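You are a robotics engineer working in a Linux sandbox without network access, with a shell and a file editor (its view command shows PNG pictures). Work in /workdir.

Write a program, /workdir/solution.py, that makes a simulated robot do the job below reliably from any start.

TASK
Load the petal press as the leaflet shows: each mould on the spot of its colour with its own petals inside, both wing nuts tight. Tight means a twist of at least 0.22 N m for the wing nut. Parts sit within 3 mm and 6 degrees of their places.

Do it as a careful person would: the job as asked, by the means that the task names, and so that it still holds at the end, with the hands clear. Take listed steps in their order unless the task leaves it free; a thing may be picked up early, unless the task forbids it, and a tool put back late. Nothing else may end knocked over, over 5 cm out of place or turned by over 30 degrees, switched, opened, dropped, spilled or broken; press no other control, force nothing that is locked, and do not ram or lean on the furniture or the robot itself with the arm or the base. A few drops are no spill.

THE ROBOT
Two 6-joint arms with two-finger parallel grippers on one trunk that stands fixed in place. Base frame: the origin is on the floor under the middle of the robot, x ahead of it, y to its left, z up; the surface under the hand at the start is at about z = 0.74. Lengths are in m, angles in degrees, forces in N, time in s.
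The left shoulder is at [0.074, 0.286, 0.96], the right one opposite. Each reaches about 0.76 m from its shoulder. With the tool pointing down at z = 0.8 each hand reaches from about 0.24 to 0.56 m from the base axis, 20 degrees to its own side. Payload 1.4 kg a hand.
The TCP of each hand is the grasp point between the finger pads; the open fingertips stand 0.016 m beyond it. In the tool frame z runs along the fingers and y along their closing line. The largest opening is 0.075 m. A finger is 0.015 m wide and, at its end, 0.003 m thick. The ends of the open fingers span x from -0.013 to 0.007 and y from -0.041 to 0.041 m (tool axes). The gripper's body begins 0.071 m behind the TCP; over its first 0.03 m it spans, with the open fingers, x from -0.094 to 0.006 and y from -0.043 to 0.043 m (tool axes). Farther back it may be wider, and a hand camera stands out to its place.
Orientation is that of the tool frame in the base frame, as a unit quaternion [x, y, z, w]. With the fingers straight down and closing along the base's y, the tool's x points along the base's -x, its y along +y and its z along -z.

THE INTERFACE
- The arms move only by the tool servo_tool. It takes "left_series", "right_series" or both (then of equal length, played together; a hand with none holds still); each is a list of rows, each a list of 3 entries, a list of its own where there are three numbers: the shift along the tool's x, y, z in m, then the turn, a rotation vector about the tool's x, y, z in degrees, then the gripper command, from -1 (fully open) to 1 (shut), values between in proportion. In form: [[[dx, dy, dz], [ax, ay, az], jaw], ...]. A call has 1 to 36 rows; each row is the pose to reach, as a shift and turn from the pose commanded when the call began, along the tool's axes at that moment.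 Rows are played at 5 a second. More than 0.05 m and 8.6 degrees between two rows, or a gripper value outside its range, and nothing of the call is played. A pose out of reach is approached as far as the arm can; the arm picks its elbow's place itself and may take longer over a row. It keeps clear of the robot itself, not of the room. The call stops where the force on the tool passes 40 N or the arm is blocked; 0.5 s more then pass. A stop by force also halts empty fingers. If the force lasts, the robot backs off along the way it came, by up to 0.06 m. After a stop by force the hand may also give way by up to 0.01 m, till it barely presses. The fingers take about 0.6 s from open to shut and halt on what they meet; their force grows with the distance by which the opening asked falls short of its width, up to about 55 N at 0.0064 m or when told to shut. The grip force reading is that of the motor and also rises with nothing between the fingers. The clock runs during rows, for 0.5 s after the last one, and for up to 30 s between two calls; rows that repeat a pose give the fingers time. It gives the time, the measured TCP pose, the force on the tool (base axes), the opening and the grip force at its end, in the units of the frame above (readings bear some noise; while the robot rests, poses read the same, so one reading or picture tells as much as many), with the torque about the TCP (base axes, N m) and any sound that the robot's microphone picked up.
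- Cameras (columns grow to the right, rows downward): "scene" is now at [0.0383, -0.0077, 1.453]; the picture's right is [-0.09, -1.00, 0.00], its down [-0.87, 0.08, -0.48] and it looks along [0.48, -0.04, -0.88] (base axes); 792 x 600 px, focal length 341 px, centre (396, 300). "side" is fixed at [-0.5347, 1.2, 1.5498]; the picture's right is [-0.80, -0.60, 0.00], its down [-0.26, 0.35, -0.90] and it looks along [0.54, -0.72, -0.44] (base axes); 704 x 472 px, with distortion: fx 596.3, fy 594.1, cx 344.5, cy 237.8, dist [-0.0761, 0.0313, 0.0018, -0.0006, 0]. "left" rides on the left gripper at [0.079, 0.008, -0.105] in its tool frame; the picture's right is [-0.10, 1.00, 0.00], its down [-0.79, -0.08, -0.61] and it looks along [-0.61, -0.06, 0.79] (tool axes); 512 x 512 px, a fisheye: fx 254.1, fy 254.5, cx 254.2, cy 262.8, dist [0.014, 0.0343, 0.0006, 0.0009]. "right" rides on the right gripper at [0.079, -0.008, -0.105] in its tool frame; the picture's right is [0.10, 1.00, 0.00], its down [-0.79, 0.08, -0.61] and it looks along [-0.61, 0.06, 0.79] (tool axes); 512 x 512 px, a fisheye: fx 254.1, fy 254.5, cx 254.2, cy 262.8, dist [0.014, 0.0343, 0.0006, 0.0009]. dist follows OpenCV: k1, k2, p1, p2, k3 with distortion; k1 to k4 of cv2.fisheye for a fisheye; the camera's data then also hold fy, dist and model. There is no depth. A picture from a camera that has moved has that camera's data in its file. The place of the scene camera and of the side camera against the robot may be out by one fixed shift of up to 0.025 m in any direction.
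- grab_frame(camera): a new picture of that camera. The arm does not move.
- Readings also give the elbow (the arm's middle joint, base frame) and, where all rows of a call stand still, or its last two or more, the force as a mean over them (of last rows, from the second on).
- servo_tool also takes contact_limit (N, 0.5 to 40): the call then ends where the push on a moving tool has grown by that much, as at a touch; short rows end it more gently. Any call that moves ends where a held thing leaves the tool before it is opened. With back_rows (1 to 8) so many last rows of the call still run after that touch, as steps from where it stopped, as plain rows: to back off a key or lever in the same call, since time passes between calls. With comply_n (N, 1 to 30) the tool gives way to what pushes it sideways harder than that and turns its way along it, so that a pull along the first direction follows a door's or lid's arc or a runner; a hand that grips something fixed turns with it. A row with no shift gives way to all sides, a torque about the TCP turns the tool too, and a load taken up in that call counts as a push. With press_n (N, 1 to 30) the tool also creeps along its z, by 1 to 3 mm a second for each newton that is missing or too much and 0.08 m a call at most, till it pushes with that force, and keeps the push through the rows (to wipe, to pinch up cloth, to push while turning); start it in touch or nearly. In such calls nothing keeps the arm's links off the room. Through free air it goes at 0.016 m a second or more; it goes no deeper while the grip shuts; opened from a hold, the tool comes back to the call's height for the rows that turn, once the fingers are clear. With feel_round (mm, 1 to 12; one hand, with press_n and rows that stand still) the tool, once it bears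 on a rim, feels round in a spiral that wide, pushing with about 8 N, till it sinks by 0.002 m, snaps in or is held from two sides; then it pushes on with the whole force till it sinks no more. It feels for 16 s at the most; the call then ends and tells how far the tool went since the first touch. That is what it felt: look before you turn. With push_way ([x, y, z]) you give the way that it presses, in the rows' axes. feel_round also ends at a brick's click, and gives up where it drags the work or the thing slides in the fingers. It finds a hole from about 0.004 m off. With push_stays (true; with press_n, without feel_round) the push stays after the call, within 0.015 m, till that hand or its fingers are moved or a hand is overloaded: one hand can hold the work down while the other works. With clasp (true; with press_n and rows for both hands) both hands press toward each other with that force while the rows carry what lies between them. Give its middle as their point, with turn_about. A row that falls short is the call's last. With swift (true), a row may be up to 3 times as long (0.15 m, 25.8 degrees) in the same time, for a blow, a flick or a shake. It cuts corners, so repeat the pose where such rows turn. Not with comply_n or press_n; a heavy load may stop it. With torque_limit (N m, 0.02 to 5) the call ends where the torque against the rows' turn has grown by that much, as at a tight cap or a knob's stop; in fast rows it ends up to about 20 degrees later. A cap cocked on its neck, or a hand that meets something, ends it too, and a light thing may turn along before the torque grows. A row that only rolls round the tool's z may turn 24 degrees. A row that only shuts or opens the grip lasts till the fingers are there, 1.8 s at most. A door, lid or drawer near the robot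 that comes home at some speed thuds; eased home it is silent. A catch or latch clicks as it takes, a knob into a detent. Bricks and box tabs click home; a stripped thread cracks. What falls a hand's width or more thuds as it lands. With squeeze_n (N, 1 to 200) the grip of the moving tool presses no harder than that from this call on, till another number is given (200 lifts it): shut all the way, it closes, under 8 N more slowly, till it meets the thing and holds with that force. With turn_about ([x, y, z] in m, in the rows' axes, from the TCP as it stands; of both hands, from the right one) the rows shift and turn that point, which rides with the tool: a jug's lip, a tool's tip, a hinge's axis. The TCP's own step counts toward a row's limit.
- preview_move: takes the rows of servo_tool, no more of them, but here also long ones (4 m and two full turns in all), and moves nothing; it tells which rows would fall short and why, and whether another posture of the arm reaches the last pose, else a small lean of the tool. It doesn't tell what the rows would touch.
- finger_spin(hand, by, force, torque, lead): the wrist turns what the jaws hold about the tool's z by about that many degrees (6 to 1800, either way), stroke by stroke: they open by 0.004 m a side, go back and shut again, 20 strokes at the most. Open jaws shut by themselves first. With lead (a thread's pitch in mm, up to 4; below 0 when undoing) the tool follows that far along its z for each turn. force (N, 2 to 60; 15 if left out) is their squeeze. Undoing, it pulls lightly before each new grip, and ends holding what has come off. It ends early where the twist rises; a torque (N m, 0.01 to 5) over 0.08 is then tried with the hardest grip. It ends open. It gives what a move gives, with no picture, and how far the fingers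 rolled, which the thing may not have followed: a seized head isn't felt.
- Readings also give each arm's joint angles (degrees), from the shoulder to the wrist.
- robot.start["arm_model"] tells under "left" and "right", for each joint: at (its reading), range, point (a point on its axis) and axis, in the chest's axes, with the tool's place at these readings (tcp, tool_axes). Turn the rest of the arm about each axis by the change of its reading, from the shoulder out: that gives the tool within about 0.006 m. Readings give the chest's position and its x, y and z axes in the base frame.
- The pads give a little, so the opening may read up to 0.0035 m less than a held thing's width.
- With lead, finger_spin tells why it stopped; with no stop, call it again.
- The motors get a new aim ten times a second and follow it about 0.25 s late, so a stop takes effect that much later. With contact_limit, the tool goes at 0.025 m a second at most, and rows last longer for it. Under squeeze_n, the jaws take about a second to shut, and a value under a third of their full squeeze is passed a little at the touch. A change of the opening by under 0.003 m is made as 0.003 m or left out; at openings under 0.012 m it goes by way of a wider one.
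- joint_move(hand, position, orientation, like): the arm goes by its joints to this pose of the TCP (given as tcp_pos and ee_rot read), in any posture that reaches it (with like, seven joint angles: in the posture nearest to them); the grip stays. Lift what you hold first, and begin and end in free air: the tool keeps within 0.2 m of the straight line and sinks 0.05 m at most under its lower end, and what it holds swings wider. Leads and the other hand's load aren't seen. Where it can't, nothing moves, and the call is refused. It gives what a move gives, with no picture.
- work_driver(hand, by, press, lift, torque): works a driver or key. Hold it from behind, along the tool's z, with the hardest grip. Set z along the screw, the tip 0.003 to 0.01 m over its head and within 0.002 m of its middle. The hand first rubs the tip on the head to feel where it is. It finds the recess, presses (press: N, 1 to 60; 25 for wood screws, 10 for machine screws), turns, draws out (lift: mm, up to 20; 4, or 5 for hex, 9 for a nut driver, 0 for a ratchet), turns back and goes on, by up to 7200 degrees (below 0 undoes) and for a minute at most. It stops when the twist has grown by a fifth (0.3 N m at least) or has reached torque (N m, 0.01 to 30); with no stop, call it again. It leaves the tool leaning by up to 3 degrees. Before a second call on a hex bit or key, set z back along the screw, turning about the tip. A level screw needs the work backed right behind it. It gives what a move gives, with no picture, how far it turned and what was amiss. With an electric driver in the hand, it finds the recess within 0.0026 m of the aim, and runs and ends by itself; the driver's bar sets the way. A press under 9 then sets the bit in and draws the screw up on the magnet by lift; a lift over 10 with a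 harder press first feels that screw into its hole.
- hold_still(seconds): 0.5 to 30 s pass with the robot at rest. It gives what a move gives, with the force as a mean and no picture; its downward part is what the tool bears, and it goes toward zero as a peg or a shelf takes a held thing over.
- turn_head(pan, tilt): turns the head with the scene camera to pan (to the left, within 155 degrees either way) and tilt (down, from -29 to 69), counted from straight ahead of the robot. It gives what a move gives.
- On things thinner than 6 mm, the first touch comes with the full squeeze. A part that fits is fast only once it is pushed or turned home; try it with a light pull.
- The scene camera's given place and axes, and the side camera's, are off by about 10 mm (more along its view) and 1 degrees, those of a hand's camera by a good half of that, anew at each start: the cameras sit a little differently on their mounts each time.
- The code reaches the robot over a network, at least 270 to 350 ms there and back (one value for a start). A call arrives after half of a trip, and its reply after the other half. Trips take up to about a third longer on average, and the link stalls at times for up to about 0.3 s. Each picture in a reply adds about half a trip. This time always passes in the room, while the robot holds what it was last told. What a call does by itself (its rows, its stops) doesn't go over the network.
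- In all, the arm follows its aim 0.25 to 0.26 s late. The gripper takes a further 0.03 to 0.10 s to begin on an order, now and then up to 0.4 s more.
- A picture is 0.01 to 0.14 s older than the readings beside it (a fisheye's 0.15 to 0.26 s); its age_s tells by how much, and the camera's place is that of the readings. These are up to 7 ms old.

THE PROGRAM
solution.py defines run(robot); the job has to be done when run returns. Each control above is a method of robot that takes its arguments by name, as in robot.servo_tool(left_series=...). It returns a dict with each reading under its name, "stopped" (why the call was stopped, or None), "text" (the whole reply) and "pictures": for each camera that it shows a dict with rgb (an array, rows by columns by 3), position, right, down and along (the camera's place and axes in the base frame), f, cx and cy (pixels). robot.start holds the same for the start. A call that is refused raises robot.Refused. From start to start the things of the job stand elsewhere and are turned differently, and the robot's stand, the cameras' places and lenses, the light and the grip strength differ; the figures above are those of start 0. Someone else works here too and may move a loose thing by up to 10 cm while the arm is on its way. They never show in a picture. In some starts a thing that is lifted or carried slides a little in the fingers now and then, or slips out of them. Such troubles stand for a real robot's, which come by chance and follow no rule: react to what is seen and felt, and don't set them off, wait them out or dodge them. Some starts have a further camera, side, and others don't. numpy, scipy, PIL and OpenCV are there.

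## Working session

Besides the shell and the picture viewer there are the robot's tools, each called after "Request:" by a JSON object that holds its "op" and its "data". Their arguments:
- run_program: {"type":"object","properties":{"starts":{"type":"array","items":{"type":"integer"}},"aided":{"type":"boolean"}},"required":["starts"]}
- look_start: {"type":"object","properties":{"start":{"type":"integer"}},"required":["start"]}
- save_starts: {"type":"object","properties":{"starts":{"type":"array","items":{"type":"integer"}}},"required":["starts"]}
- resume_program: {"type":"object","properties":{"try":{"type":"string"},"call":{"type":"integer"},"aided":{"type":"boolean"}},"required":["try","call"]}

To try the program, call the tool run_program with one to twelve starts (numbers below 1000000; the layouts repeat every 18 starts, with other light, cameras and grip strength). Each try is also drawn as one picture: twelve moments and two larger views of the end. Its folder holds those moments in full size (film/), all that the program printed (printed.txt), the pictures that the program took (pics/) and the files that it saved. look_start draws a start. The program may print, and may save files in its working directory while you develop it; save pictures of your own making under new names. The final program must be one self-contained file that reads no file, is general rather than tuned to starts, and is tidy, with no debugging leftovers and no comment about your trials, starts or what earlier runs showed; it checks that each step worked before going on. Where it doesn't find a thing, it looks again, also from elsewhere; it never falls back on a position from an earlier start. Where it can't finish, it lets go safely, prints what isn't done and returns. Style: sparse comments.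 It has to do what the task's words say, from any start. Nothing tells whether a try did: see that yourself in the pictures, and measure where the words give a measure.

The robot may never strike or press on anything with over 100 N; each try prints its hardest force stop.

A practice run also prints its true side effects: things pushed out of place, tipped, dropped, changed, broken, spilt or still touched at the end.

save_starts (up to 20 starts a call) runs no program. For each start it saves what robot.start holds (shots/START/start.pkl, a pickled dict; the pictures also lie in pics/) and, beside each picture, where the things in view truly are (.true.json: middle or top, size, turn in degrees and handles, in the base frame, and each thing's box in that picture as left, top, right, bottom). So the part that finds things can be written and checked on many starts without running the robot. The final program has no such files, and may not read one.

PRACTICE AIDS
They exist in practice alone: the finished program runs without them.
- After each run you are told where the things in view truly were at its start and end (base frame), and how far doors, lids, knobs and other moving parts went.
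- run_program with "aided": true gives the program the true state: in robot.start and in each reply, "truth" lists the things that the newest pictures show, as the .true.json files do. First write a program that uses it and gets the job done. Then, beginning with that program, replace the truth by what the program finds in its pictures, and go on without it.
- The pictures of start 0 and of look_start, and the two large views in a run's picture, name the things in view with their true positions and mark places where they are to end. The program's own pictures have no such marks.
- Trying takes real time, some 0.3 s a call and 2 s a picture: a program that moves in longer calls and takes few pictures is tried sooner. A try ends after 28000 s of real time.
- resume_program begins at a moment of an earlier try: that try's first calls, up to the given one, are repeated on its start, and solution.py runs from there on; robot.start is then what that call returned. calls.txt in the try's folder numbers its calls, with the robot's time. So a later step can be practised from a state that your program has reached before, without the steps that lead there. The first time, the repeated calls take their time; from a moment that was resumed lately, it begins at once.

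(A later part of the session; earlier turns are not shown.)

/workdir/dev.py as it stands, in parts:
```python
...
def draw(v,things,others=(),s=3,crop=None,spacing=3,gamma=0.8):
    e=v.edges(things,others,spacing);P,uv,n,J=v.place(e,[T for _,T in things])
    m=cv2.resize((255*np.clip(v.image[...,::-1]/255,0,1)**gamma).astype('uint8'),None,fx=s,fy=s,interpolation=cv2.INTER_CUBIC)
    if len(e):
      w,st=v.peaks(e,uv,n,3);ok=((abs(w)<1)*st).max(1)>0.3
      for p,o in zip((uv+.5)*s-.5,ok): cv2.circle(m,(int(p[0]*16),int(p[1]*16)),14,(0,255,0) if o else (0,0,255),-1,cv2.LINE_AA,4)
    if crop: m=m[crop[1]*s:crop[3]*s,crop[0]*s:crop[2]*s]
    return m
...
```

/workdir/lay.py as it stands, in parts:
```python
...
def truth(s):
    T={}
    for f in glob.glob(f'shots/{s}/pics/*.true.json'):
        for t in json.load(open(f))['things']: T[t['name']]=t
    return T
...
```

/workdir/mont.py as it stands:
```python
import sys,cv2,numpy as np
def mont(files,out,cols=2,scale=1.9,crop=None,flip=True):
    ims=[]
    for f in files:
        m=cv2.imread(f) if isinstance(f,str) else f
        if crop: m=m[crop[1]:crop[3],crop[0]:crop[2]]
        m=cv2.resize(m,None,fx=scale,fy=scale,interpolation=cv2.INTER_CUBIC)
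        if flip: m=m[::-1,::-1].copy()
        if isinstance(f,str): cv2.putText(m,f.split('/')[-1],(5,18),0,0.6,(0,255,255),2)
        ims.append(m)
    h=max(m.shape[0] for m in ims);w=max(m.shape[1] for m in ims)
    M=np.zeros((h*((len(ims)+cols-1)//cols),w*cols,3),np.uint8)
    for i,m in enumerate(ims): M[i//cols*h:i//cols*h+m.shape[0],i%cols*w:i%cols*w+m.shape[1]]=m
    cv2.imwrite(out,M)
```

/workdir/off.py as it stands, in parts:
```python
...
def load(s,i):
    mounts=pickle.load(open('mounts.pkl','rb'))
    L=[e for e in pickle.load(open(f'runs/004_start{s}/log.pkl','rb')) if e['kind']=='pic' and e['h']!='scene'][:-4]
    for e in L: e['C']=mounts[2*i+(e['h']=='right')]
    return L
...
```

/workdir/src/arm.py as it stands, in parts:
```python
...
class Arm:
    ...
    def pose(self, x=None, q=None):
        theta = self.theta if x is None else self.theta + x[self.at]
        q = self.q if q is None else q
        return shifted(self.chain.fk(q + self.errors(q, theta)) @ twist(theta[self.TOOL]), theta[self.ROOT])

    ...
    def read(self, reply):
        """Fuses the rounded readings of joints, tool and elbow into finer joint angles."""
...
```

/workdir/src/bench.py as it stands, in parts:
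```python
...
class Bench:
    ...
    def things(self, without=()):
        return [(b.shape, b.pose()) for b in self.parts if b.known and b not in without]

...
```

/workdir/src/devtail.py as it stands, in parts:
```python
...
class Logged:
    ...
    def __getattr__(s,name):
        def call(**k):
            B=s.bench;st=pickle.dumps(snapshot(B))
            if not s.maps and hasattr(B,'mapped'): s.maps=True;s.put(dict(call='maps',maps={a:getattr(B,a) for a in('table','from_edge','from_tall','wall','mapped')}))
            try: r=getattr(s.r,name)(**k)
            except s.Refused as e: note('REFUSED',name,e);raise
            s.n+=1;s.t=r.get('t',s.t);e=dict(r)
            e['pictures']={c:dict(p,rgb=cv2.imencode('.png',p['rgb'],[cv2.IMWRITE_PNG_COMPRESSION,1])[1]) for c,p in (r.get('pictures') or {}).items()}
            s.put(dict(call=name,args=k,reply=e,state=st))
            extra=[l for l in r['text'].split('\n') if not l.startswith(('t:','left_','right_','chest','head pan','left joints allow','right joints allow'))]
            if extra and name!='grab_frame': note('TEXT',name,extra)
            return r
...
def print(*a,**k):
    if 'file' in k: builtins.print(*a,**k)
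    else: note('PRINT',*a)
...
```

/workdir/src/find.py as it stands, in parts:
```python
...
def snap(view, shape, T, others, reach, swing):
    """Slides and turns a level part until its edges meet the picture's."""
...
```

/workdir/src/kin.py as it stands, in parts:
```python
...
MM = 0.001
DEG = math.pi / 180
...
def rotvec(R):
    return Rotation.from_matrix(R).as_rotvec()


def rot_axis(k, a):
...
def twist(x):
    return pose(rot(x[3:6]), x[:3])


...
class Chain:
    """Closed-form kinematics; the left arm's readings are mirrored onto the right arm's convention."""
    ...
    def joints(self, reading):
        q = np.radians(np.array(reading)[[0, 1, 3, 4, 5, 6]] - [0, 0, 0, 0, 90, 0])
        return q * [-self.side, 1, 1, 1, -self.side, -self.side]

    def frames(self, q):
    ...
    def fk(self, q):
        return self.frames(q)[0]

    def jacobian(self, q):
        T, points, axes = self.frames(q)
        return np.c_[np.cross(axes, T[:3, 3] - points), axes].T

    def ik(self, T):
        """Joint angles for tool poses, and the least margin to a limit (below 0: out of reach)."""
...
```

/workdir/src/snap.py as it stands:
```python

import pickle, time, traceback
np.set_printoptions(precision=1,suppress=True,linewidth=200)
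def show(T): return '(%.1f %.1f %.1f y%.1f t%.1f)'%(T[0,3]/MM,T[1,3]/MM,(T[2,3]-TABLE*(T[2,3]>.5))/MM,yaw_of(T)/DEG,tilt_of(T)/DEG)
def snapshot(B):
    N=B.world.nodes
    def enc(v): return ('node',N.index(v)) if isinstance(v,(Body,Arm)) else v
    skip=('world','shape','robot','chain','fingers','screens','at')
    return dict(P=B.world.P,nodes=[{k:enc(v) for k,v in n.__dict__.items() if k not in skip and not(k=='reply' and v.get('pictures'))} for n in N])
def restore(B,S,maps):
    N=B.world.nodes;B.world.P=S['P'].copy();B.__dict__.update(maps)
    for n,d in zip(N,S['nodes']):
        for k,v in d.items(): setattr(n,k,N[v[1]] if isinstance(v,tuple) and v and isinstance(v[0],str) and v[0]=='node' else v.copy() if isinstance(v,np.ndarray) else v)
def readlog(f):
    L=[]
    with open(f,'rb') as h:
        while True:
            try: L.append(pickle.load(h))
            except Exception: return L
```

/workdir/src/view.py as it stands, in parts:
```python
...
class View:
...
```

```bash
cd /workdir && cat > an13.py <<'E'
from dev import *
np.set_printoptions(precision=2,suppress=True,linewidth=200)
def fine(ch,reply,name):
    q = ch.joints(reply[name + "_joint angles"])
    T, points, axes = ch.frames(q)
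    J, elbow = ch.jacobian(q), np.zeros((3, 6))
    elbow[:, :2] = np.cross(axes[:2], points[2] - points[:2]).T
    turn = rotvec(Rotation.from_quat(reply[name + "_ee_rot"]).as_matrix() @ T[:3, :3].T)
    A = np.r_[np.eye(6) / 5, J[:3], J[3:] / 8, elbow / 2]
    b = np.r_[np.zeros(6), reply[name + "_tcp_pos"] - T[:3, 3], turn / 8, (reply[name + "_elbow"] - points[2]) / 2]
    return q + np.linalg.lstsq(A, b, rcond=None)[0]
if __name__=='__main__':
  for s in (2,):
    L=pickle.load(open(f'runs/005_start{s}/log.pkl','rb'));ch=Chain(-1);q0=L[0]['q']
    for e in L[:50]:
        r=e['r'];q=fine(ch,r,'right')
        print('%.1f'%r['t'],'%.1f'%((e['q']-q0)[0]/DEG+.1),(q-q0)/DEG,ch.jacobian(q).T@np.r_[r['right_wrist_force'],r['right_moment']])
  for s in (2,7):
    L=pickle.load(open(f'runs/005_start{s}/log.pkl','rb'))
    for tag in 'ABCDEF':
        E=np.array([fine(ch,e['r'],'right')-e['q'] for e in L if e['tag']==tag])/DEG
        print(tag,E.mean(0),E.std(0))
E
python an13.py
```

```text
3.8 0.1 [-0.25 -0.38  0.99 -0.16 -0.58  0.26] [-0.3   0.48  0.78  0.47  0.03 -0.01]
4.8 0.2 [-0.14 -0.28  0.07  0.23 -0.49  0.25] [-0.54  1.22  3.33  2.4   0.2  -0.18]
5.8 0.3 [-0.15 -0.29  0.05  0.22 -0.48  0.25] [-0.87  0.73  1.96  1.38  0.34 -0.12]
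6.8 0.4 [-0.14 -0.3   0.05  0.21 -0.47  0.25] [-0.5   0.1   0.89  0.79  0.15 -0.05]
7.8 0.5 [ 0.04 -0.29  0.06  0.24 -0.28  0.27] [-0.56  1.22  3.17  2.23  0.16 -0.23]
8.8 0.6 [ 0.13 -0.26  0.03  0.32 -0.19  0.29] [-0.15  0.59  1.65  1.19  0.02 -0.1 ]
9.8 0.7 [ 0.33 -0.22 -0.13  0.42  0.13  0.34] [-0.45  0.72  1.88  1.35  0.16 -0.15]
10.8 0.8 [ 0.32 -0.09 -0.19  0.43  0.13  0.34] [-0.33  0.81  2.3   1.68  0.13 -0.17]
11.8 0.9 [ 0.46 -0.1  -0.2   0.45  0.12  0.35] [-0.04  0.4   1.33  1.06 -0.   -0.08]
12.8 1.0 [ 0.57 -0.09 -0.19  0.42  0.13  0.45] [ 0.21  0.29  1.21  0.99 -0.1  -0.1 ]
13.8 1.1 [ 0.69 -0.09 -0.2   0.44  0.15  0.56] [-0.45  0.3   0.96  0.76  0.18 -0.15]
14.8 1.2 [ 0.89  0.4  -0.58  0.81  0.51  0.97] [ 0.12  1.22  3.49  2.54 -0.14 -0.04]
15.9 1.3 [ 0.94  0.49 -0.64  0.82  0.51  0.98] [-0.26  0.46  1.65  1.27  0.06 -0.08]
16.9 1.4 [ 1.21  0.47 -0.63  0.81  0.74  1.12] [-0.51  0.72  1.75  1.19  0.22 -0.15]
17.9 1.5 [ 1.21  0.47 -0.63  0.81  0.74  1.05] [-0.47  0.43  1.47  1.13  0.18 -0.14]
18.9 1.6 [ 1.37  0.48 -0.64  0.8   0.79  1.25] [-0.27  0.48  1.35  0.97  0.05 -0.13]
19.9 1.7 [ 1.37  0.48 -0.64  0.8   0.79  1.25] [-0.09  0.18  1.31  1.12 -0.03 -0.09]
20.9 1.8 [ 1.66  1.07 -1.34  1.64  1.38  1.58] [-0.52 -0.16  0.01  0.16  0.14 -0.06]
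21.9 1.9 [ 1.69  1.08 -1.34  1.65  1.32  1.65] [-0.2   0.06  0.87  0.82  0.04 -0.07]
22.9 2.0 [ 1.69  1.08 -1.34  1.65  1.32  1.65] [-0.64  0.22  1.02  0.86  0.24 -0.16]
23.9 1.9 [ 1.7   1.09 -1.34  1.65  1.32  1.66] [-0.32  0.16  0.93  0.8   0.08 -0.11]
24.9 1.8 [ 1.69  1.08 -1.34  1.66  1.32  1.65] [-0.25  0.54  0.82  0.43  0.05 -0.05]
25.9 1.7 [ 1.7   1.11 -1.39  1.68  1.32  1.66] [-0.2   0.68  1.02  0.56  0.03 -0.06]
26.9 1.6 [ 1.45  1.05 -1.35  1.6   1.18  1.55] [-0.2  -0.38 -1.84 -1.47  0.11  0.1 ]
27.9 1.5 [ 1.61  1.11 -1.41  1.61  1.34  1.66] [-0.03  0.15  0.55  0.44 -0.02 -0.01]
28.9 1.4 [ 1.49  1.06 -1.34  1.53  1.22  1.56] [ 0.13 -0.37 -0.15  0.1  -0.06 -0.  ]
29.9 1.3 [ 1.42  1.06 -1.33  1.53  1.22  1.54] [ 0.16 -0.02  0.21  0.24 -0.12  0.07]
30.9 1.2 [ 1.42  1.06 -1.33  1.53  1.22  1.54] [-0.15 -0.37 -0.31 -0.07 -0.    0.03]
32.0 1.1 [ 1.37  1.05 -1.32  1.55  1.21  1.52] [ 0.17 -0.23 -0.19 -0.03 -0.09  0.07]
33.0 1.0 [ 1.21  1.05 -1.35  1.41  1.11  1.54] [ 0.22 -0.14 -0.32 -0.18 -0.09  0.08]
34.0 0.9 [ 1.13  1.1  -1.34  1.41  1.13  1.45] [ 0.12 -0.07 -0.    0.06 -0.06  0.05]
35.0 0.8 [ 1.    1.06 -1.34  1.41  1.01  1.06] [ 0.5  -0.18 -0.53 -0.35 -0.16  0.1 ]
36.0 0.7 [ 0.96  1.06 -1.33  1.43  1.1   1.05] [ 0.22 -0.37 -0.88 -0.57 -0.08  0.12]
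37.0 0.6 [ 0.96  1.07 -1.32  1.43  1.1   1.05] [ 0.27 -0.45 -1.22 -0.87 -0.05  0.1 ]
38.1 0.5 [ 0.74  1.01 -0.93  1.03  0.82  0.95] [ 0.03 -0.95 -2.84 -2.09 -0.05  0.15]
39.1 0.4 [ 0.7   0.99 -0.81  0.93  0.82  0.94] [ 0.44 -0.12 -1.05 -0.91 -0.18  0.15]
40.1 0.3 [ 0.65  1.03 -0.8   0.91  0.8   0.86] [ 0.28 -0.47 -1.1  -0.76 -0.13  0.13]
41.1 0.2 [ 0.36  0.95 -0.41  0.53  0.5   0.36] [ 0.38 -0.87 -3.04 -2.3  -0.09  0.2 ]
42.1 0.1 [ 0.37  0.99 -0.35  0.48  0.55  0.36] [-0.15 -0.14 -1.15 -1.    0.1   0.05]
43.1 -0.0 [ 0.24  0.92 -0.33  0.49  0.55  0.35] [ 0.31 -0.03 -1.17 -1.07 -0.08  0.15]
44.1 -0.1 [ 0.14  0.89 -0.31  0.53  0.55  0.36] [ 0.05 -0.27 -1.27 -1.04  0.03  0.1 ]
45.1 -0.2 [-0.14  0.72 -0.2   0.31 -0.   -0.17] [ 0.32 -0.33 -1.62 -1.31 -0.1   0.15]
46.1 -0.3 [-0.15  0.73 -0.19  0.32  0.02 -0.14] [ 0.34 -0.66 -2.   -1.44 -0.13  0.16]
47.1 -0.4 [-0.18  0.74 -0.19  0.3   0.04 -0.26] [-0.01 -0.41 -1.53 -1.18  0.03  0.12]
48.1 -0.5 [-0.37  0.17  0.66 -0.48 -0.1  -0.24] [ 0.55  0.3   0.29  0.1  -0.17  0.12]
49.1 -0.6 [-0.45  0.08  0.66 -0.51 -0.09 -0.23] [ 0.11 -0.6  -1.74 -1.3  -0.05  0.11]
50.1 -0.7 [-0.49  0.09  0.69 -0.58 -0.08 -0.32] [ 0.52 -0.63 -1.8  -1.29 -0.19  0.18]
51.1 -0.8 [-0.49  0.08  0.69 -0.57 -0.07 -0.25] [ 0.12 -0.08 -0.82 -0.7   0.01  0.06]
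52.1 -0.9 [-0.56  0.1   0.64 -0.51 -0.09 -0.34] [ 0.3   0.45 -0.22 -0.48 -0.05  0.11]
53.2 -1.0 [-0.92  0.03  0.68 -0.58 -0.57 -0.85] [ 0.64 -0.3  -1.47 -1.22 -0.26  0.16]
A [-0.08  0.17  0.15 -0.05  0.02 -0.03] [0.09 0.21 0.11 0.13 0.08 0.1 ]
B [-0.05  0.17  0.11 -0.1   0.01 -0.09] [0.06 0.09 0.15 0.19 0.1  0.06]
C [-0.08  0.21  0.05  0.    0.02 -0.08] [0.09 0.05 0.19 0.17 0.09 0.07]
D [-0.08  0.18  0.12 -0.08  0.03 -0.08] [0.04 0.12 0.15 0.15 0.1  0.12]
E [-0.2  -0.41  0.15 -0.04 -0.14 -0.18] [0.09 0.13 0.22 0.13 0.1  0.14]
F [-0.2  -0.06 -0.02  0.15 -0.16 -0.15] [0.09 0.16 0.18 0.14 0.08 0.11]
A [-0.09  0.27 -0.19  0.11  0.06 -0.  ] [0.09 0.28 0.19 0.16 0.1  0.06]
B [-0.02  0.28 -0.12  0.04  0.02 -0.07] [0.09 0.11 0.16 0.14 0.09 0.08]
C [-0.05  0.3  -0.01 -0.04  0.07 -0.09] [0.08 0.16 0.18 0.18 0.05 0.08]
D [-0.02  0.23  0.04 -0.05  0.02 -0.12] [0.05 0.08 0.15 0.13 0.1  0.11]
E [-0.06 -0.34  0.03 -0.06 -0.26 -0.2 ] [0.12 0.12 0.25 0.19 0.14 0.13]
F [-0.14  0.12 -0.29  0.22 -0.16 -0.23] [0.07 0.13 0.22 0.21 0.15 0.1 ]
```

```bash
cd /workdir && cat > an14.py <<'E'
from dev import *
from an13 import fine
exec(open('src/snap.py').read())
np.set_printoptions(precision=2,suppress=True,linewidth=200)
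for s in (0,9):
    N={int(l.split()[0]):l for l in open(f'runs/007_start{s}/notes.txt') if ' wiggled ' in l or ' down ' in l}
    L=[e for e in readlog(f'runs/007_start{s}/log.pkl') if e['call'] in('servo_tool','joint_move')]
    for h in('left','right'):
        ch=Chain(1 if h=='left' else -1);cmd=None;X=[];Y=[]
        for e in L:
            a,r=e['args'],e['reply']
            if e['call']=='joint_move':
                if a['hand']==h: cmd=pose(Rotation.from_quat(a['orientation']).as_matrix(),a['position'])
                continue
            if h+'_series' not in a: continue
            row=a[h+'_series'][-1];cmd=cmd@twist(np.r_[row[0],np.radians(row[1])])
            q=fine(ch,r,h);qc=ch.ik(cmd)[0]
            d=rot_axis(2,-q[0])@(ch.fk(q)-cmd)[:3,3]/MM
            if e['n'] in N and d[2]>5: print(s,h[0],e['n'],(q-qc)/DEG,'Jz',ch.jacobian(q)[2,1:5],'d',d,'F',rot_axis(2,-q[0])@r[h+'_wrist_force'])
E
python an14.py; nproc; ps aux | head -20
```

```text
0 l 41 [-0.15 -0.91  0.46 -0.41 -0.17 -0.04] Jz [-0.47 -0.23  0.01 -0.03] d [ 2.26 -0.84  5.61] F [ 1.99 -0.21  0.1 ]
0 l 128 [ 0.1  -0.72 -0.43  0.1  -0.21  0.13] Jz [-0.47 -0.29 -0.06 -0.01] d [4.02 1.55 7.94] F [-1.28  0.41  2.6 ]
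0 l 129 [-0.   -0.66 -0.45 -0.39  0.16 -0.26] Jz [-0.47 -0.29 -0.06 -0.01] d [ 6.26 -0.65  7.91] F [-3.68  0.08  1.7 ]
0 l 131 [ 0.08 -0.67 -0.51 -0.52  0.2   0.08] Jz [-0.47 -0.29 -0.06 -0.01] d [7.06 0.1  8.44] F [ 4.95 -0.06  2.2 ]
0 l 152 [-0.04  0.1  -2.46  1.3   0.01 -0.16] Jz [-0.51 -0.27 -0.01 -0.01] d [ 5.01 -0.51 10.09] F [-3.93  0.35  0.7 ]
0 l 153 [-0.   -0.73 -0.76  0.44 -0.02  0.12] Jz [-0.51 -0.27 -0.01 -0.01] d [3.6  0.11 9.86] F [-19.73  -0.66   0.  ]
0 l 155 [-0.08 -1.3   0.49 -0.77  0.18 -0.35] Jz [-0.51 -0.27 -0.01 -0.01] d [ 4.55 -1.45  9.4 ] F [10.86 -0.13  3.7 ]
0 l 174 [ 0.03 -0.34 -0.9   0.07  0.47 -0.05] Jz [-0.55 -0.31 -0.06  0.01] d [ 4.71 -1.12  8.06] F [9.07 0.17 1.  ]
0 l 175 [ 0.18 -0.8   0.   -0.55  0.59 -0.04] Jz [-0.55 -0.31 -0.06  0.01] d [4.41 0.03 8.3 ] F [-4.09 -0.32  1.6 ]
0 l 177 [ 0.08 -0.8  -0.43 -0.31  0.24 -0.07] Jz [-0.55 -0.31 -0.06  0.01] d [ 5.47  0.05 10.3 ] F [5.92 0.48 2.5 ]
0 r 210 [ 0.22 -1.04 -0.46  2.11  1.57  0.14] Jz [-0.36 -0.19  0.03  0.05] d [-2.74 -2.99 10.26] F [-3.13  0.27  6.  ]
0 r 211 [ 0.03 -1.26 -0.39  2.09  1.47  0.14] Jz [-0.36 -0.19  0.02  0.05] d [-2.6  -3.97 11.3 ] F [-4.88 -0.29  5.2 ]
0 r 213 [-0.03 -1.21 -0.51  2.06  1.58 -0.06] Jz [-0.36 -0.19  0.02  0.05] d [-1.77 -4.68 11.5 ] F [-0.62  0.1   5.2 ]
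0 r 256 [-0.89 -6.3  -2.51  6.39 -2.89 -1.13] Jz [-0.46 -0.26 -0.02 -0.05] d [ 1.54  0.92 62.95] F [-8.82 -2.67 19.3 ]
0 r 257 [-0.89 -6.24 -2.69  6.21 -3.11 -0.93] Jz [-0.46 -0.26 -0.02 -0.05] d [ 3.37  1.62 63.62] F [-5.26 -4.07 19.6 ]
0 r 259 [-0.91 -6.09 -3.27  6.02 -3.34 -1.02] Jz [-0.46 -0.27 -0.02 -0.05] d [ 6.92  2.03 65.35] F [-5.17 -3.26 20.  ]
9 l 74 [ 0.05 -0.74  0.03 -0.09  0.08  0.17] Jz [-0.42 -0.21  0.03 -0.03] d [2.59 0.21 5.13] F [-9.24 -0.43  2.5 ]
9 l 76 [ 0.02 -0.59 -0.41 -0.24 -0.13  0.06] Jz [-0.42 -0.21  0.03 -0.03] d [5.3  0.57 5.7 ] F [ 0.2  -0.22  2.8 ]
9 l 165 [-0.07 -0.76 -0.2   0.66 -0.32 -0.06] Jz [-0.41 -0.21  0.03 -0.03] d [0.5  0.37 6.76] F [ 6.5  -0.18  1.3 ]
9 l 166 [-0.06 -0.85 -0.19  0.5  -0.31  0.02] Jz [-0.41 -0.21  0.03 -0.03] d [1.47 0.42 7.29] F [-0.72 -0.25  2.1 ]
9 l 168 [-0.09 -1.02  0.18  0.39 -0.39  0.02] Jz [-0.41 -0.21  0.03 -0.03] d [0.31 0.44 7.12] F [-10.33  -1.25   1.5 ]
9 l 215 [-0.01 -0.82  0.31 -0.03  0.01  0.02] Jz [-0.48 -0.25  0.   -0.01] d [ 0.9  -0.07  5.58] F [-10.13   0.14   0.  ]
9 l 216 [-0.12 -0.95  0.21 -0.33 -0.09 -0.09] Jz [-0.49 -0.25 -0.   -0.01] d [ 2.98 -0.79  7.14] F [13.77  0.77  3.8 ]
9 l 218 [-0.06 -0.55 -0.45  0.39  0.14  0.04] Jz [-0.48 -0.25  0.   -0.01] d [ 2.08 -0.92  6.56] F [8.56 1.43 3.4 ]
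9 l 269 [ 0.54 -4.71 -6.21 11.26  2.12  0.84] Jz [-0.37 -0.2   0.04  0.04] d [ 0.61 -1.96 59.75] F [-4.3   2.16 26.7 ]
9 l 270 [ 0.48 -4.81 -6.29 11.32  2.03  0.64] Jz [-0.37 -0.2   0.04  0.04] d [ 1.17 -2.22 60.57] F [-4.55  1.11 26.9 ]
9 l 272 [ 0.49 -5.09 -6.31 11.56  2.13  0.78] Jz [-0.37 -0.2   0.04  0.04] d [ 1.15 -2.39 62.64] F [-4.35  2.55 28.1 ]
2
USER       PID %CPU %MEM    VSZ   RSS TTY      STAT START   TIME COMMAND
root         1  0.5  0.3  65308 13076 ?        S<Ll 01:18   0:24 /process_api --firecracker-init --addr 0.0.0.0:2024 --max-ws-buffer-size 32768 --block-local-connections --log-vsock-port 5002 --control-vsock-port 5001 --listen-vsock-port 2024 --tcp-readiness-only --auth-required
root         2  0.0  0.0      0     0 ?        S    01:18   0:00 [kthreadd]
root         3  0.0  0.0      0     0 ?        S    01:18   0:00 [pool_workqueue_release]
root         4  0.0  0.0      0     0 ?        I<   01:18   0:00 [kworker/R-rcu_gp]
root         5  0.0  0.0      0     0 ?        I<   01:18   0:00 [kworker/R-sync_wq]
root         6  0.0  0.0      0     0 ?        I<   01:18   0:00 [kworker/R-kvfree_rcu_reclaim]
root         7  0.0  0.0      0     0 ?        I<   01:18   0:00 [kworker/R-slub_flushwq]
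root         8  0.0  0.0      0     0 ?        I<   01:18   0:00 [kworker/R-netns]
root        10  0.0  0.0      0     0 ?        I<   01:18   0:00 [kworker/0:0H-kblockd]
root        11  0.0  0.0      0     0 ?        I    01:18   0:00 [kworker/0:1-cgroup_pidlist_destroy]
root        13  0.0  0.0      0     0 ?        I<   01:18   0:00 [kworker/R-mm_percpu_wq]
root        14  0.0  0.0      0     0 ?        S    01:18   0:00 [ksoftirqd/0]
root        15  0.0  0.0      0     0 ?        I    01:18   0:00 [rcu_preempt]
root        16  0.0  0.0      0     0 ?        S    01:18   0:00 [rcu_exp_par_gp_kthread_worker/0]
root        17  0.0  0.0      0     0 ?        S    01:18   0:00 [rcu_exp_gp_kthread_worker]
root        18  0.0  0.0      0     0 ?        S    01:18   0:00 [migration/0]
root        19  0.0  0.0      0     0 ?        I<   01:18   0:00 [kworker/R-vmap_drain]
root        20  0.0  0.0      0     0 ?        I<   01:18   0:00 [kworker/R-vmap_drain_helpers]
root        21  0.0  0.0      0     0 ?        S    01:18   0:00 [cpuhp/0]
```

```bash
cd /workdir && python -c "
from lay import truth
for k,v in truth(0).items(): print({a:b for a,b in v.items() if a not in('box',)})
"; sed -n 150,260p <(grep -v " track\| rest " runs/007_start0/notes.txt) | cut -c1-150; ls runs/007_start0/pics | wc -l; ls runs/004_start0/pics | head -80 | tr '\n' ' '
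```

```text
{'name': 'petal press base', 'centre': [0.415, -0.099, 0.782], 'size': [0.29, 0.085, 0.084], 'yaw': -89.0, 'tilt': 0, 'foot_top_z': [0.74, 0.824]}
{'name': 'white lower mould', 'centre': [0.468, 0.199, 0.753], 'size': [0.044, 0.054, 0.027], 'yaw': -45.0, 'tilt': 0, 'foot_top_z': [0.74, 0.767]}
{'name': 'cosmos petal stack', 'centre': [0.421, -0.358, 0.759], 'size': [0.024, 0.042, 0.007], 'yaw': -82.0, 'tilt': 0, 'foot_top_z': [0.756, 0.763]}
{'name': 'white mould lid', 'centre': [0.557, 0.192, 0.747], 'size': [0.044, 0.054, 0.014], 'yaw': -143.0, 'tilt': 0, 'foot_top_z': [0.74, 0.754]}
{'name': 'blue lower mould', 'centre': [0.431, 0.101, 0.753], 'size': [0.044, 0.054, 0.027], 'yaw': 27.0, 'tilt': 0, 'foot_top_z': [0.74, 0.767]}
{'name': 'rose petal stack', 'centre': [0.438, -0.46, 0.759], 'size': [0.031, 0.035, 0.007], 'yaw': -82.0, 'tilt': 0, 'foot_top_z': [0.756, 0.763]}
{'name': 'blue mould lid', 'centre': [0.388, 0.358, 0.747], 'size': [0.044, 0.054, 0.014], 'yaw': -47.0, 'tilt': 0, 'foot_top_z': [0.74, 0.754]}
{'name': 'teal lower mould', 'centre': [0.494, 0.293, 0.753], 'size': [0.044, 0.054, 0.027], 'yaw': 92.0, 'tilt': 0, 'foot_top_z': [0.74, 0.767]}
{'name': 'poppy petal stack', 'centre': [0.415, -0.306, 0.759], 'size': [0.034, 0.027, 0.007], 'yaw': -82.0, 'tilt': 0, 'foot_top_z': [0.756, 0.763]}
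{'name': 'teal mould lid', 'centre': [0.373, 0.212, 0.747], 'size': [0.044, 0.054, 0.014], 'yaw': -62.0, 'tilt': 0, 'foot_top_z': [0.74, 0.754]}
{'name': 'yellow lower mould', 'centre': [0.338, 0.122, 0.753], 'size': [0.044, 0.054, 0.027], 'yaw': -98.0, 'tilt': 0, 'foot_top_z': [0.74, 0.767]}
{'name': 'lily petal stack', 'centre': [0.429, -0.409, 0.759], 'size': [0.017, 0.043, 0.007], 'yaw': -82.0, 'tilt': 0, 'foot_top_z': [0.756, 0.763]}
{'name': 'yellow mould lid', 'centre': [0.313, 0.347, 0.747], 'size': [0.044, 0.054, 0.014], 'yaw': -3.0, 'tilt': 0, 'foot_top_z': [0.74, 0.754]}
{'name': 'clamp bar', 'centre': [0.333, -0.123, 0.747], 'size': [0.284, 0.032, 0.014], 'yaw': -90.0, 'tilt': 0, 'foot_top_z': [0.74, 0.754]}
{'name': 'stop sleeve', 'centre': [0.279, -0.285, 0.757], 'size': [0.018, 0.018, 0.034], 'yaw': 20.0, 'tilt': 0, 'foot_top_z': [0.74, 0.774]}
{'name': 'thick washer', 'centre': [0.326, -0.309, 0.743], 'size': [0.024, 0.024, 0.006], 'yaw': -65.0, 'tilt': 0, 'foot_top_z': [0.74, 0.746]}
230 t627 held sleeve 1 [-0.1  1.2 72.1] [ 0.3 -0.1  0.2] support 0.98 in hand [-0.9  0.1 36.3]
232 t631 held sleeve 1 [-0.8  0.1 71.2] [-0.1 -0.1 -0.3] support 0.97 in hand [-1.   0.1 36.4]
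233 t636 entered [ 1.1 60.6] 61.6
234 t641 down [ 0.6 -0.9]
235 t641 held sleeve 1 [ 0.5 -0.2 -1.2] [-0.  -0.1  0. ] support 0.69 in hand [-1.   0.1 36.4]
238 t645 RESULT sleeve 1 True [ 0.2 -0.1 -0.4] [-0.1 -0.6  0. ] support 0.61
238 t645 PLAN sleeve 2 right 0 0.02 1.1 True (267.3 -286.7 0.0 y-0.1 t0.0) (401.2 23.1 15.5 y-58.9 t0.1)
242 t656 pick sleeve 2 off [ 0.1  0.  -0.1] [ 0.1 -0.1  0.2] support 0.98
243 t658 width 15.8 18.0 55.5
246 t666 held sleeve 2 [ 0.6 -0.9 78.1] [-0.2 -0.5  0.1] support 0.9 in hand [-1.1  0.1 35.9]
248 t670 held sleeve 2 [ 0.3 -2.5 68.1] [-0.9 -0.  -0. ] support 0.81 in hand [-1.2  0.  35.9]
250 t674 held sleeve 2 [ 0.6  0.5 71.6] [ 0.1 -0.1 -0.3] support 0.92 in hand [-1.3  0.  36. ]
251 t679 entered [ 3.4 67.1] 61.6
252 t687 wiggled 0.0 [ 5.2 66.4]
253 t687 held sleeve 2 [-0.1  5.5 66.9] [ 1.5  0.3 -0. ] support 0.92 in hand [-1.4  0.1 36. ]
254 t696 wiggled 0.0 [ 4.4 67.4]
255 t696 held sleeve 2 [-1.   4.1 67.1] [ 1.2  0.2 -0. ] support 0.9 in hand [-1.4  0.1 36.1]
256 t701 down [ 5.8 64.1]
257 t709 wiggled 0.0 [ 7.9 63.8]
258 t709 held sleeve 2 [-2.8  7.1 65.4] [3.  3.2 0.1] support 0.97 in hand [-1.4  0.1 36.1]
259 t717 wiggled 0.0 [11.5 65.5]
260 t717 held sleeve 2 [-5.  10.4 65.8] [3.5 3.6 0.3] support 0.94 in hand [-1.5  0.1 36.2]
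261 t717 held sleeve 2 [-5.1 10.5 65.9] [3.5 3.6 0.3] support 0.92 in hand [-1.5  0.1 36.2]
264 t722 RESULT sleeve 2 True [-5.3 13.4  0.1] [-1.7 -0.4  0.2] support 0.76
264 t722 PLAN clamp bar right -10 0.03 1.4 True (321.7 -124.6 -0.1 y89.9 t0.1) (403.6 -101.3 49.4 y91.0 t0.2)
268 t735 pick clamp bar off [0.7 1.4 1.2] [-0.2  0.4  0.1] support 1.0
270 t739 pick clamp bar off [ 0.3 -0.6  0.5] [ 0.   0.1 -0.1] support 1.0
271 t741 width 31.5 32.0 55.1
274 t748 held clamp bar [ 1.3  0.9 40.2] [ 0.2 -0.1  0.3] support 0.8 in hand [-2.9  0.1 20.9]
276 t752 held clamp bar [ 0.5  0.3 35.5] [ 0.1 -0.1 -0. ] support 0.83 in hand [-2.9  0.1 20.9]
277 t757 entered [ 1.5 25.8] 27.6
278 t762 down [1.5 3.9]
279 t769 wiggled 0.0 [1.2 3.1]
280 t769 held clamp bar [-0.9 -1.5  4.1] [-0.7  0.7 -0. ] support 0.79 in hand [-2.9  0.1 20.9]
281 t778 wiggled 0.0 [2.1 2.8]
282 t778 held clamp bar [-0.9 -1.4  3.1] [-0.3  0.4  0.2] support 0.54 in hand [-2.8  0.2 20.8]
283 t778 held clamp bar [-1.  -1.4  3.2] [-0.2  0.3  0.1] support 0.61 in hand [-2.7  0.2 20.7]
286 t783 RESULT clamp bar True [-0.5 -1.2  1.7] [ 0.4  0.9 -0. ] support 0.86
286 t783 PLAN washer 1 left -40 0.02 inf True (274.3 -177.0 0.0 y-0.5 t0.0) (401.6 23.2 63.4 y-89.0 t0.2)
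286 t783 PLAN washer 2 left -40 0.02 inf True (315.7 -311.5 -0.0 y-0.4 t0.0) (405.8 -225.2 63.4 y-89.0 t0.2)
288 t790 seek white lid 0.3 (384.4 650.6 0.0 y155.8 t0.0)
288 t790 seek blue lid 0.0 None
250
000_left.json 000_left.png 000_right.json 000_right.png 000_scene.json 000_scene.png 000_side.json 000_side.png 005_scene.json 005_scene.png 009_left.json 009_left.png 011_left.json 011_left.png 014_left.json 014_left.png 016_left.json 016_left.png 018_left.json 018_left.png 021_left.json 021_left.png 024_left.json 024_left.png 026_left.json 026_left.png 028_left.json 028_left.png 031_left.json 031_left.png 033_left.json 033_left.png 036_left.json 036_left.png 043_right.json 043_right.png 045_right.json 045_right.png 048_right.json 048_right.png 050_right.json 050_right.png 053_right.json 053_right.png 055_right.json 055_right.png 057_right.json 057_right.png 060_right.json 060_right.png 062_right.json 062_right.png 065_right.json 065_right.png 067_right.json 067_right.png 070_right.json 070_right.png 077_right.json 077_right.png 079_right.json 079_right.png 086_right.json 086_right.png 089_right.json 089_right.png 094_right.json 094_right.png 096_right.json 096_right.png 101_right.json 101_right.png 111_right.json 111_right.png 112_left.json 112_left.png 114_right.json 114_right.png 115_left.json 115_left.png 
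```

```bash
cd /workdir && python -c "
from mont import mont
import glob
P='runs/007_start0/pics/'
mont([glob.glob(P+'%03d_*.png'%n)[0] for n in (107,151,173,209)],'a.png',2,2.4,(110,120,400,380))
P='runs/004_start0/pics/'
mont([P+'%03d_right.png'%n for n in (57,60,62,65,67,70)],'b.png',3,1.5,(90,60,430,400))
"
```

```text
Traceback (most recent call last):
  File "<string>", line 5, in <module>
    mont([glob.glob(P+'%03d_*.png'%n)[0] for n in (107,151,173,209)],'a.png',2,2.4,(110,120,400,380))
          ~~~~~~~~~~~~~~~~~~~~~~~~~~~^^^
IndexError: list index out of range
```

View /workdir/a.png

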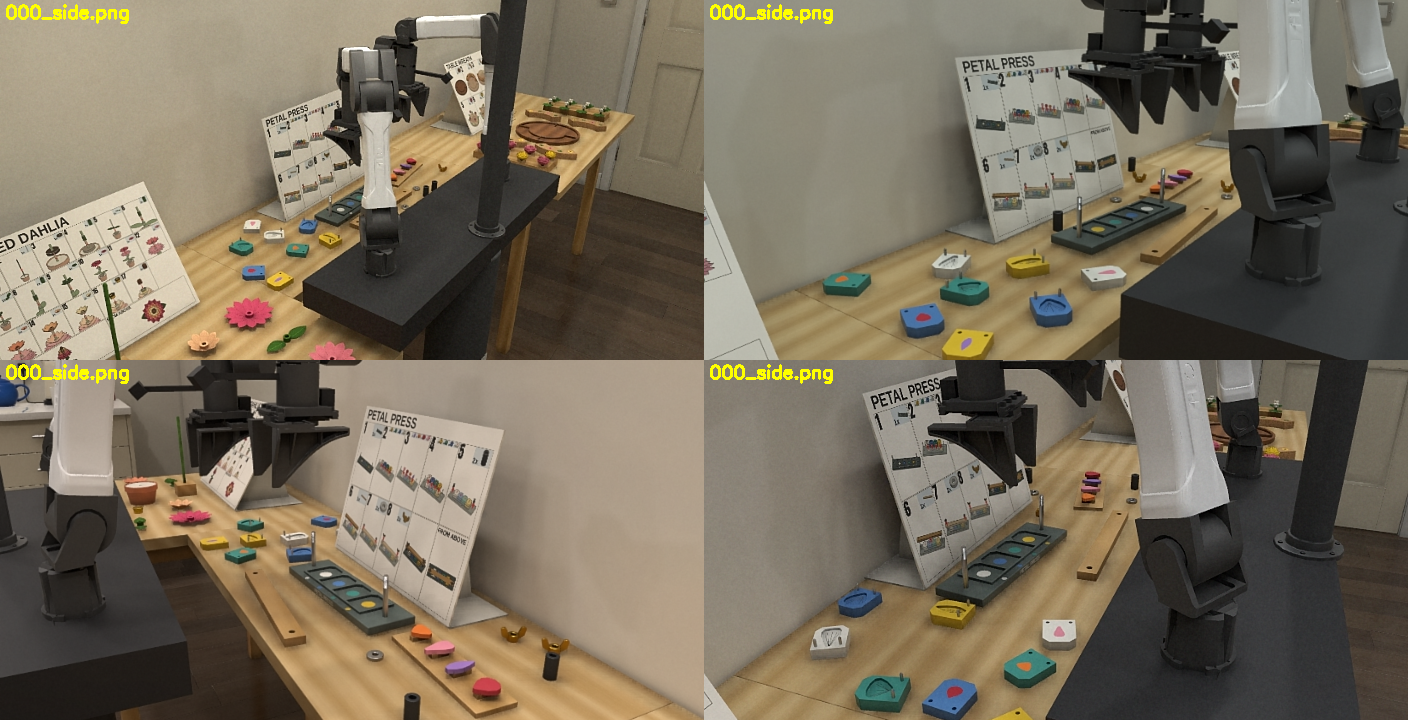

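View /workdir/b.png

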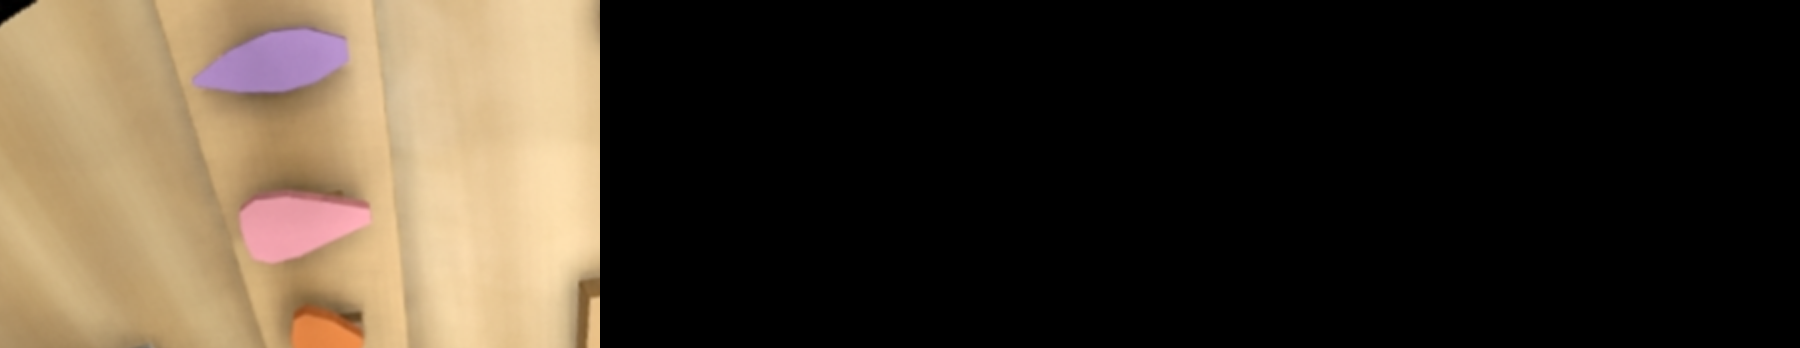

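```bash
cd /workdir && cat > lv.py <<'E'
"""lv.py run n1 n2 ... [o] [c=x0,y0,x1,y1] [s=scale] [k=cols] : pictures of a log (o: overlay of the state after it)"""
from dev import *
import dev
exec(open('/workdir/src/snap.py').read())
class Fake:
    def grab_frame(self,camera): return dict(pictures={camera:self.pic})
def opening(run):
    L=readlog(f'/workdir/runs/{run}/log.pkl');R=Fake();R.start=L[0]['reply'];B=Bench(R)
    maps=([e['maps'] for e in L if e['call']=='maps'] or [{}])[-1]
    return {e['n']:e for e in L if e['call'] not in('maps','start')},R,B,maps
def pic(e):
    c,p=list(e['reply']['pictures'].items())[0];return c,dict(p,rgb=cv2.imdecode(p['rgb'],1))
if __name__=='__main__':
    A=sys.argv[2:];O=dict(a.split('=') for a in A if '=' in a);L,R,B,maps=opening(sys.argv[1]);ims=[]
    crop=eval(O.get('c','110,130,400,390'));s=int(O.get('s',2))
    for n in [int(a) for a in A if a.isdigit()]:
        while L[n]['call']!='grab_frame': n+=1
        c,p=pic(L[n]);v=View(p)
        if 'o' in A and n+1 in L:
            restore(B,pickle.loads(L[n+1]['state']),maps);a=B.arms[c=='right'];v.pose=(B.head if c=='scene' else a.camera).pose()
            m=draw(v,B.things(),[] if c=='scene' else [(sh,nd.pose()) for sh,nd in a.screens],s,crop)
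        else:
            m=cv2.resize((255*np.clip(p['rgb'][crop[1]:crop[3],crop[0]:crop[2],::-1]/255,0,1)**float(O.get('g',.8))).astype('uint8'),None,fx=s,fy=s,interpolation=cv2.INTER_CUBIC)
        m=np.ascontiguousarray(m);cv2.putText(m,'%d %s'%(n,c),(5,18),0,0.6,(0,255,255),2);ims.append(m)
    mont(ims,O.get('f','a.png'),int(O.get('k',min(3,len(ims)))),1,flip=False)
E
python lv.py 007_start0 107 151 173 209 95 250
```

```text
(no output)
```

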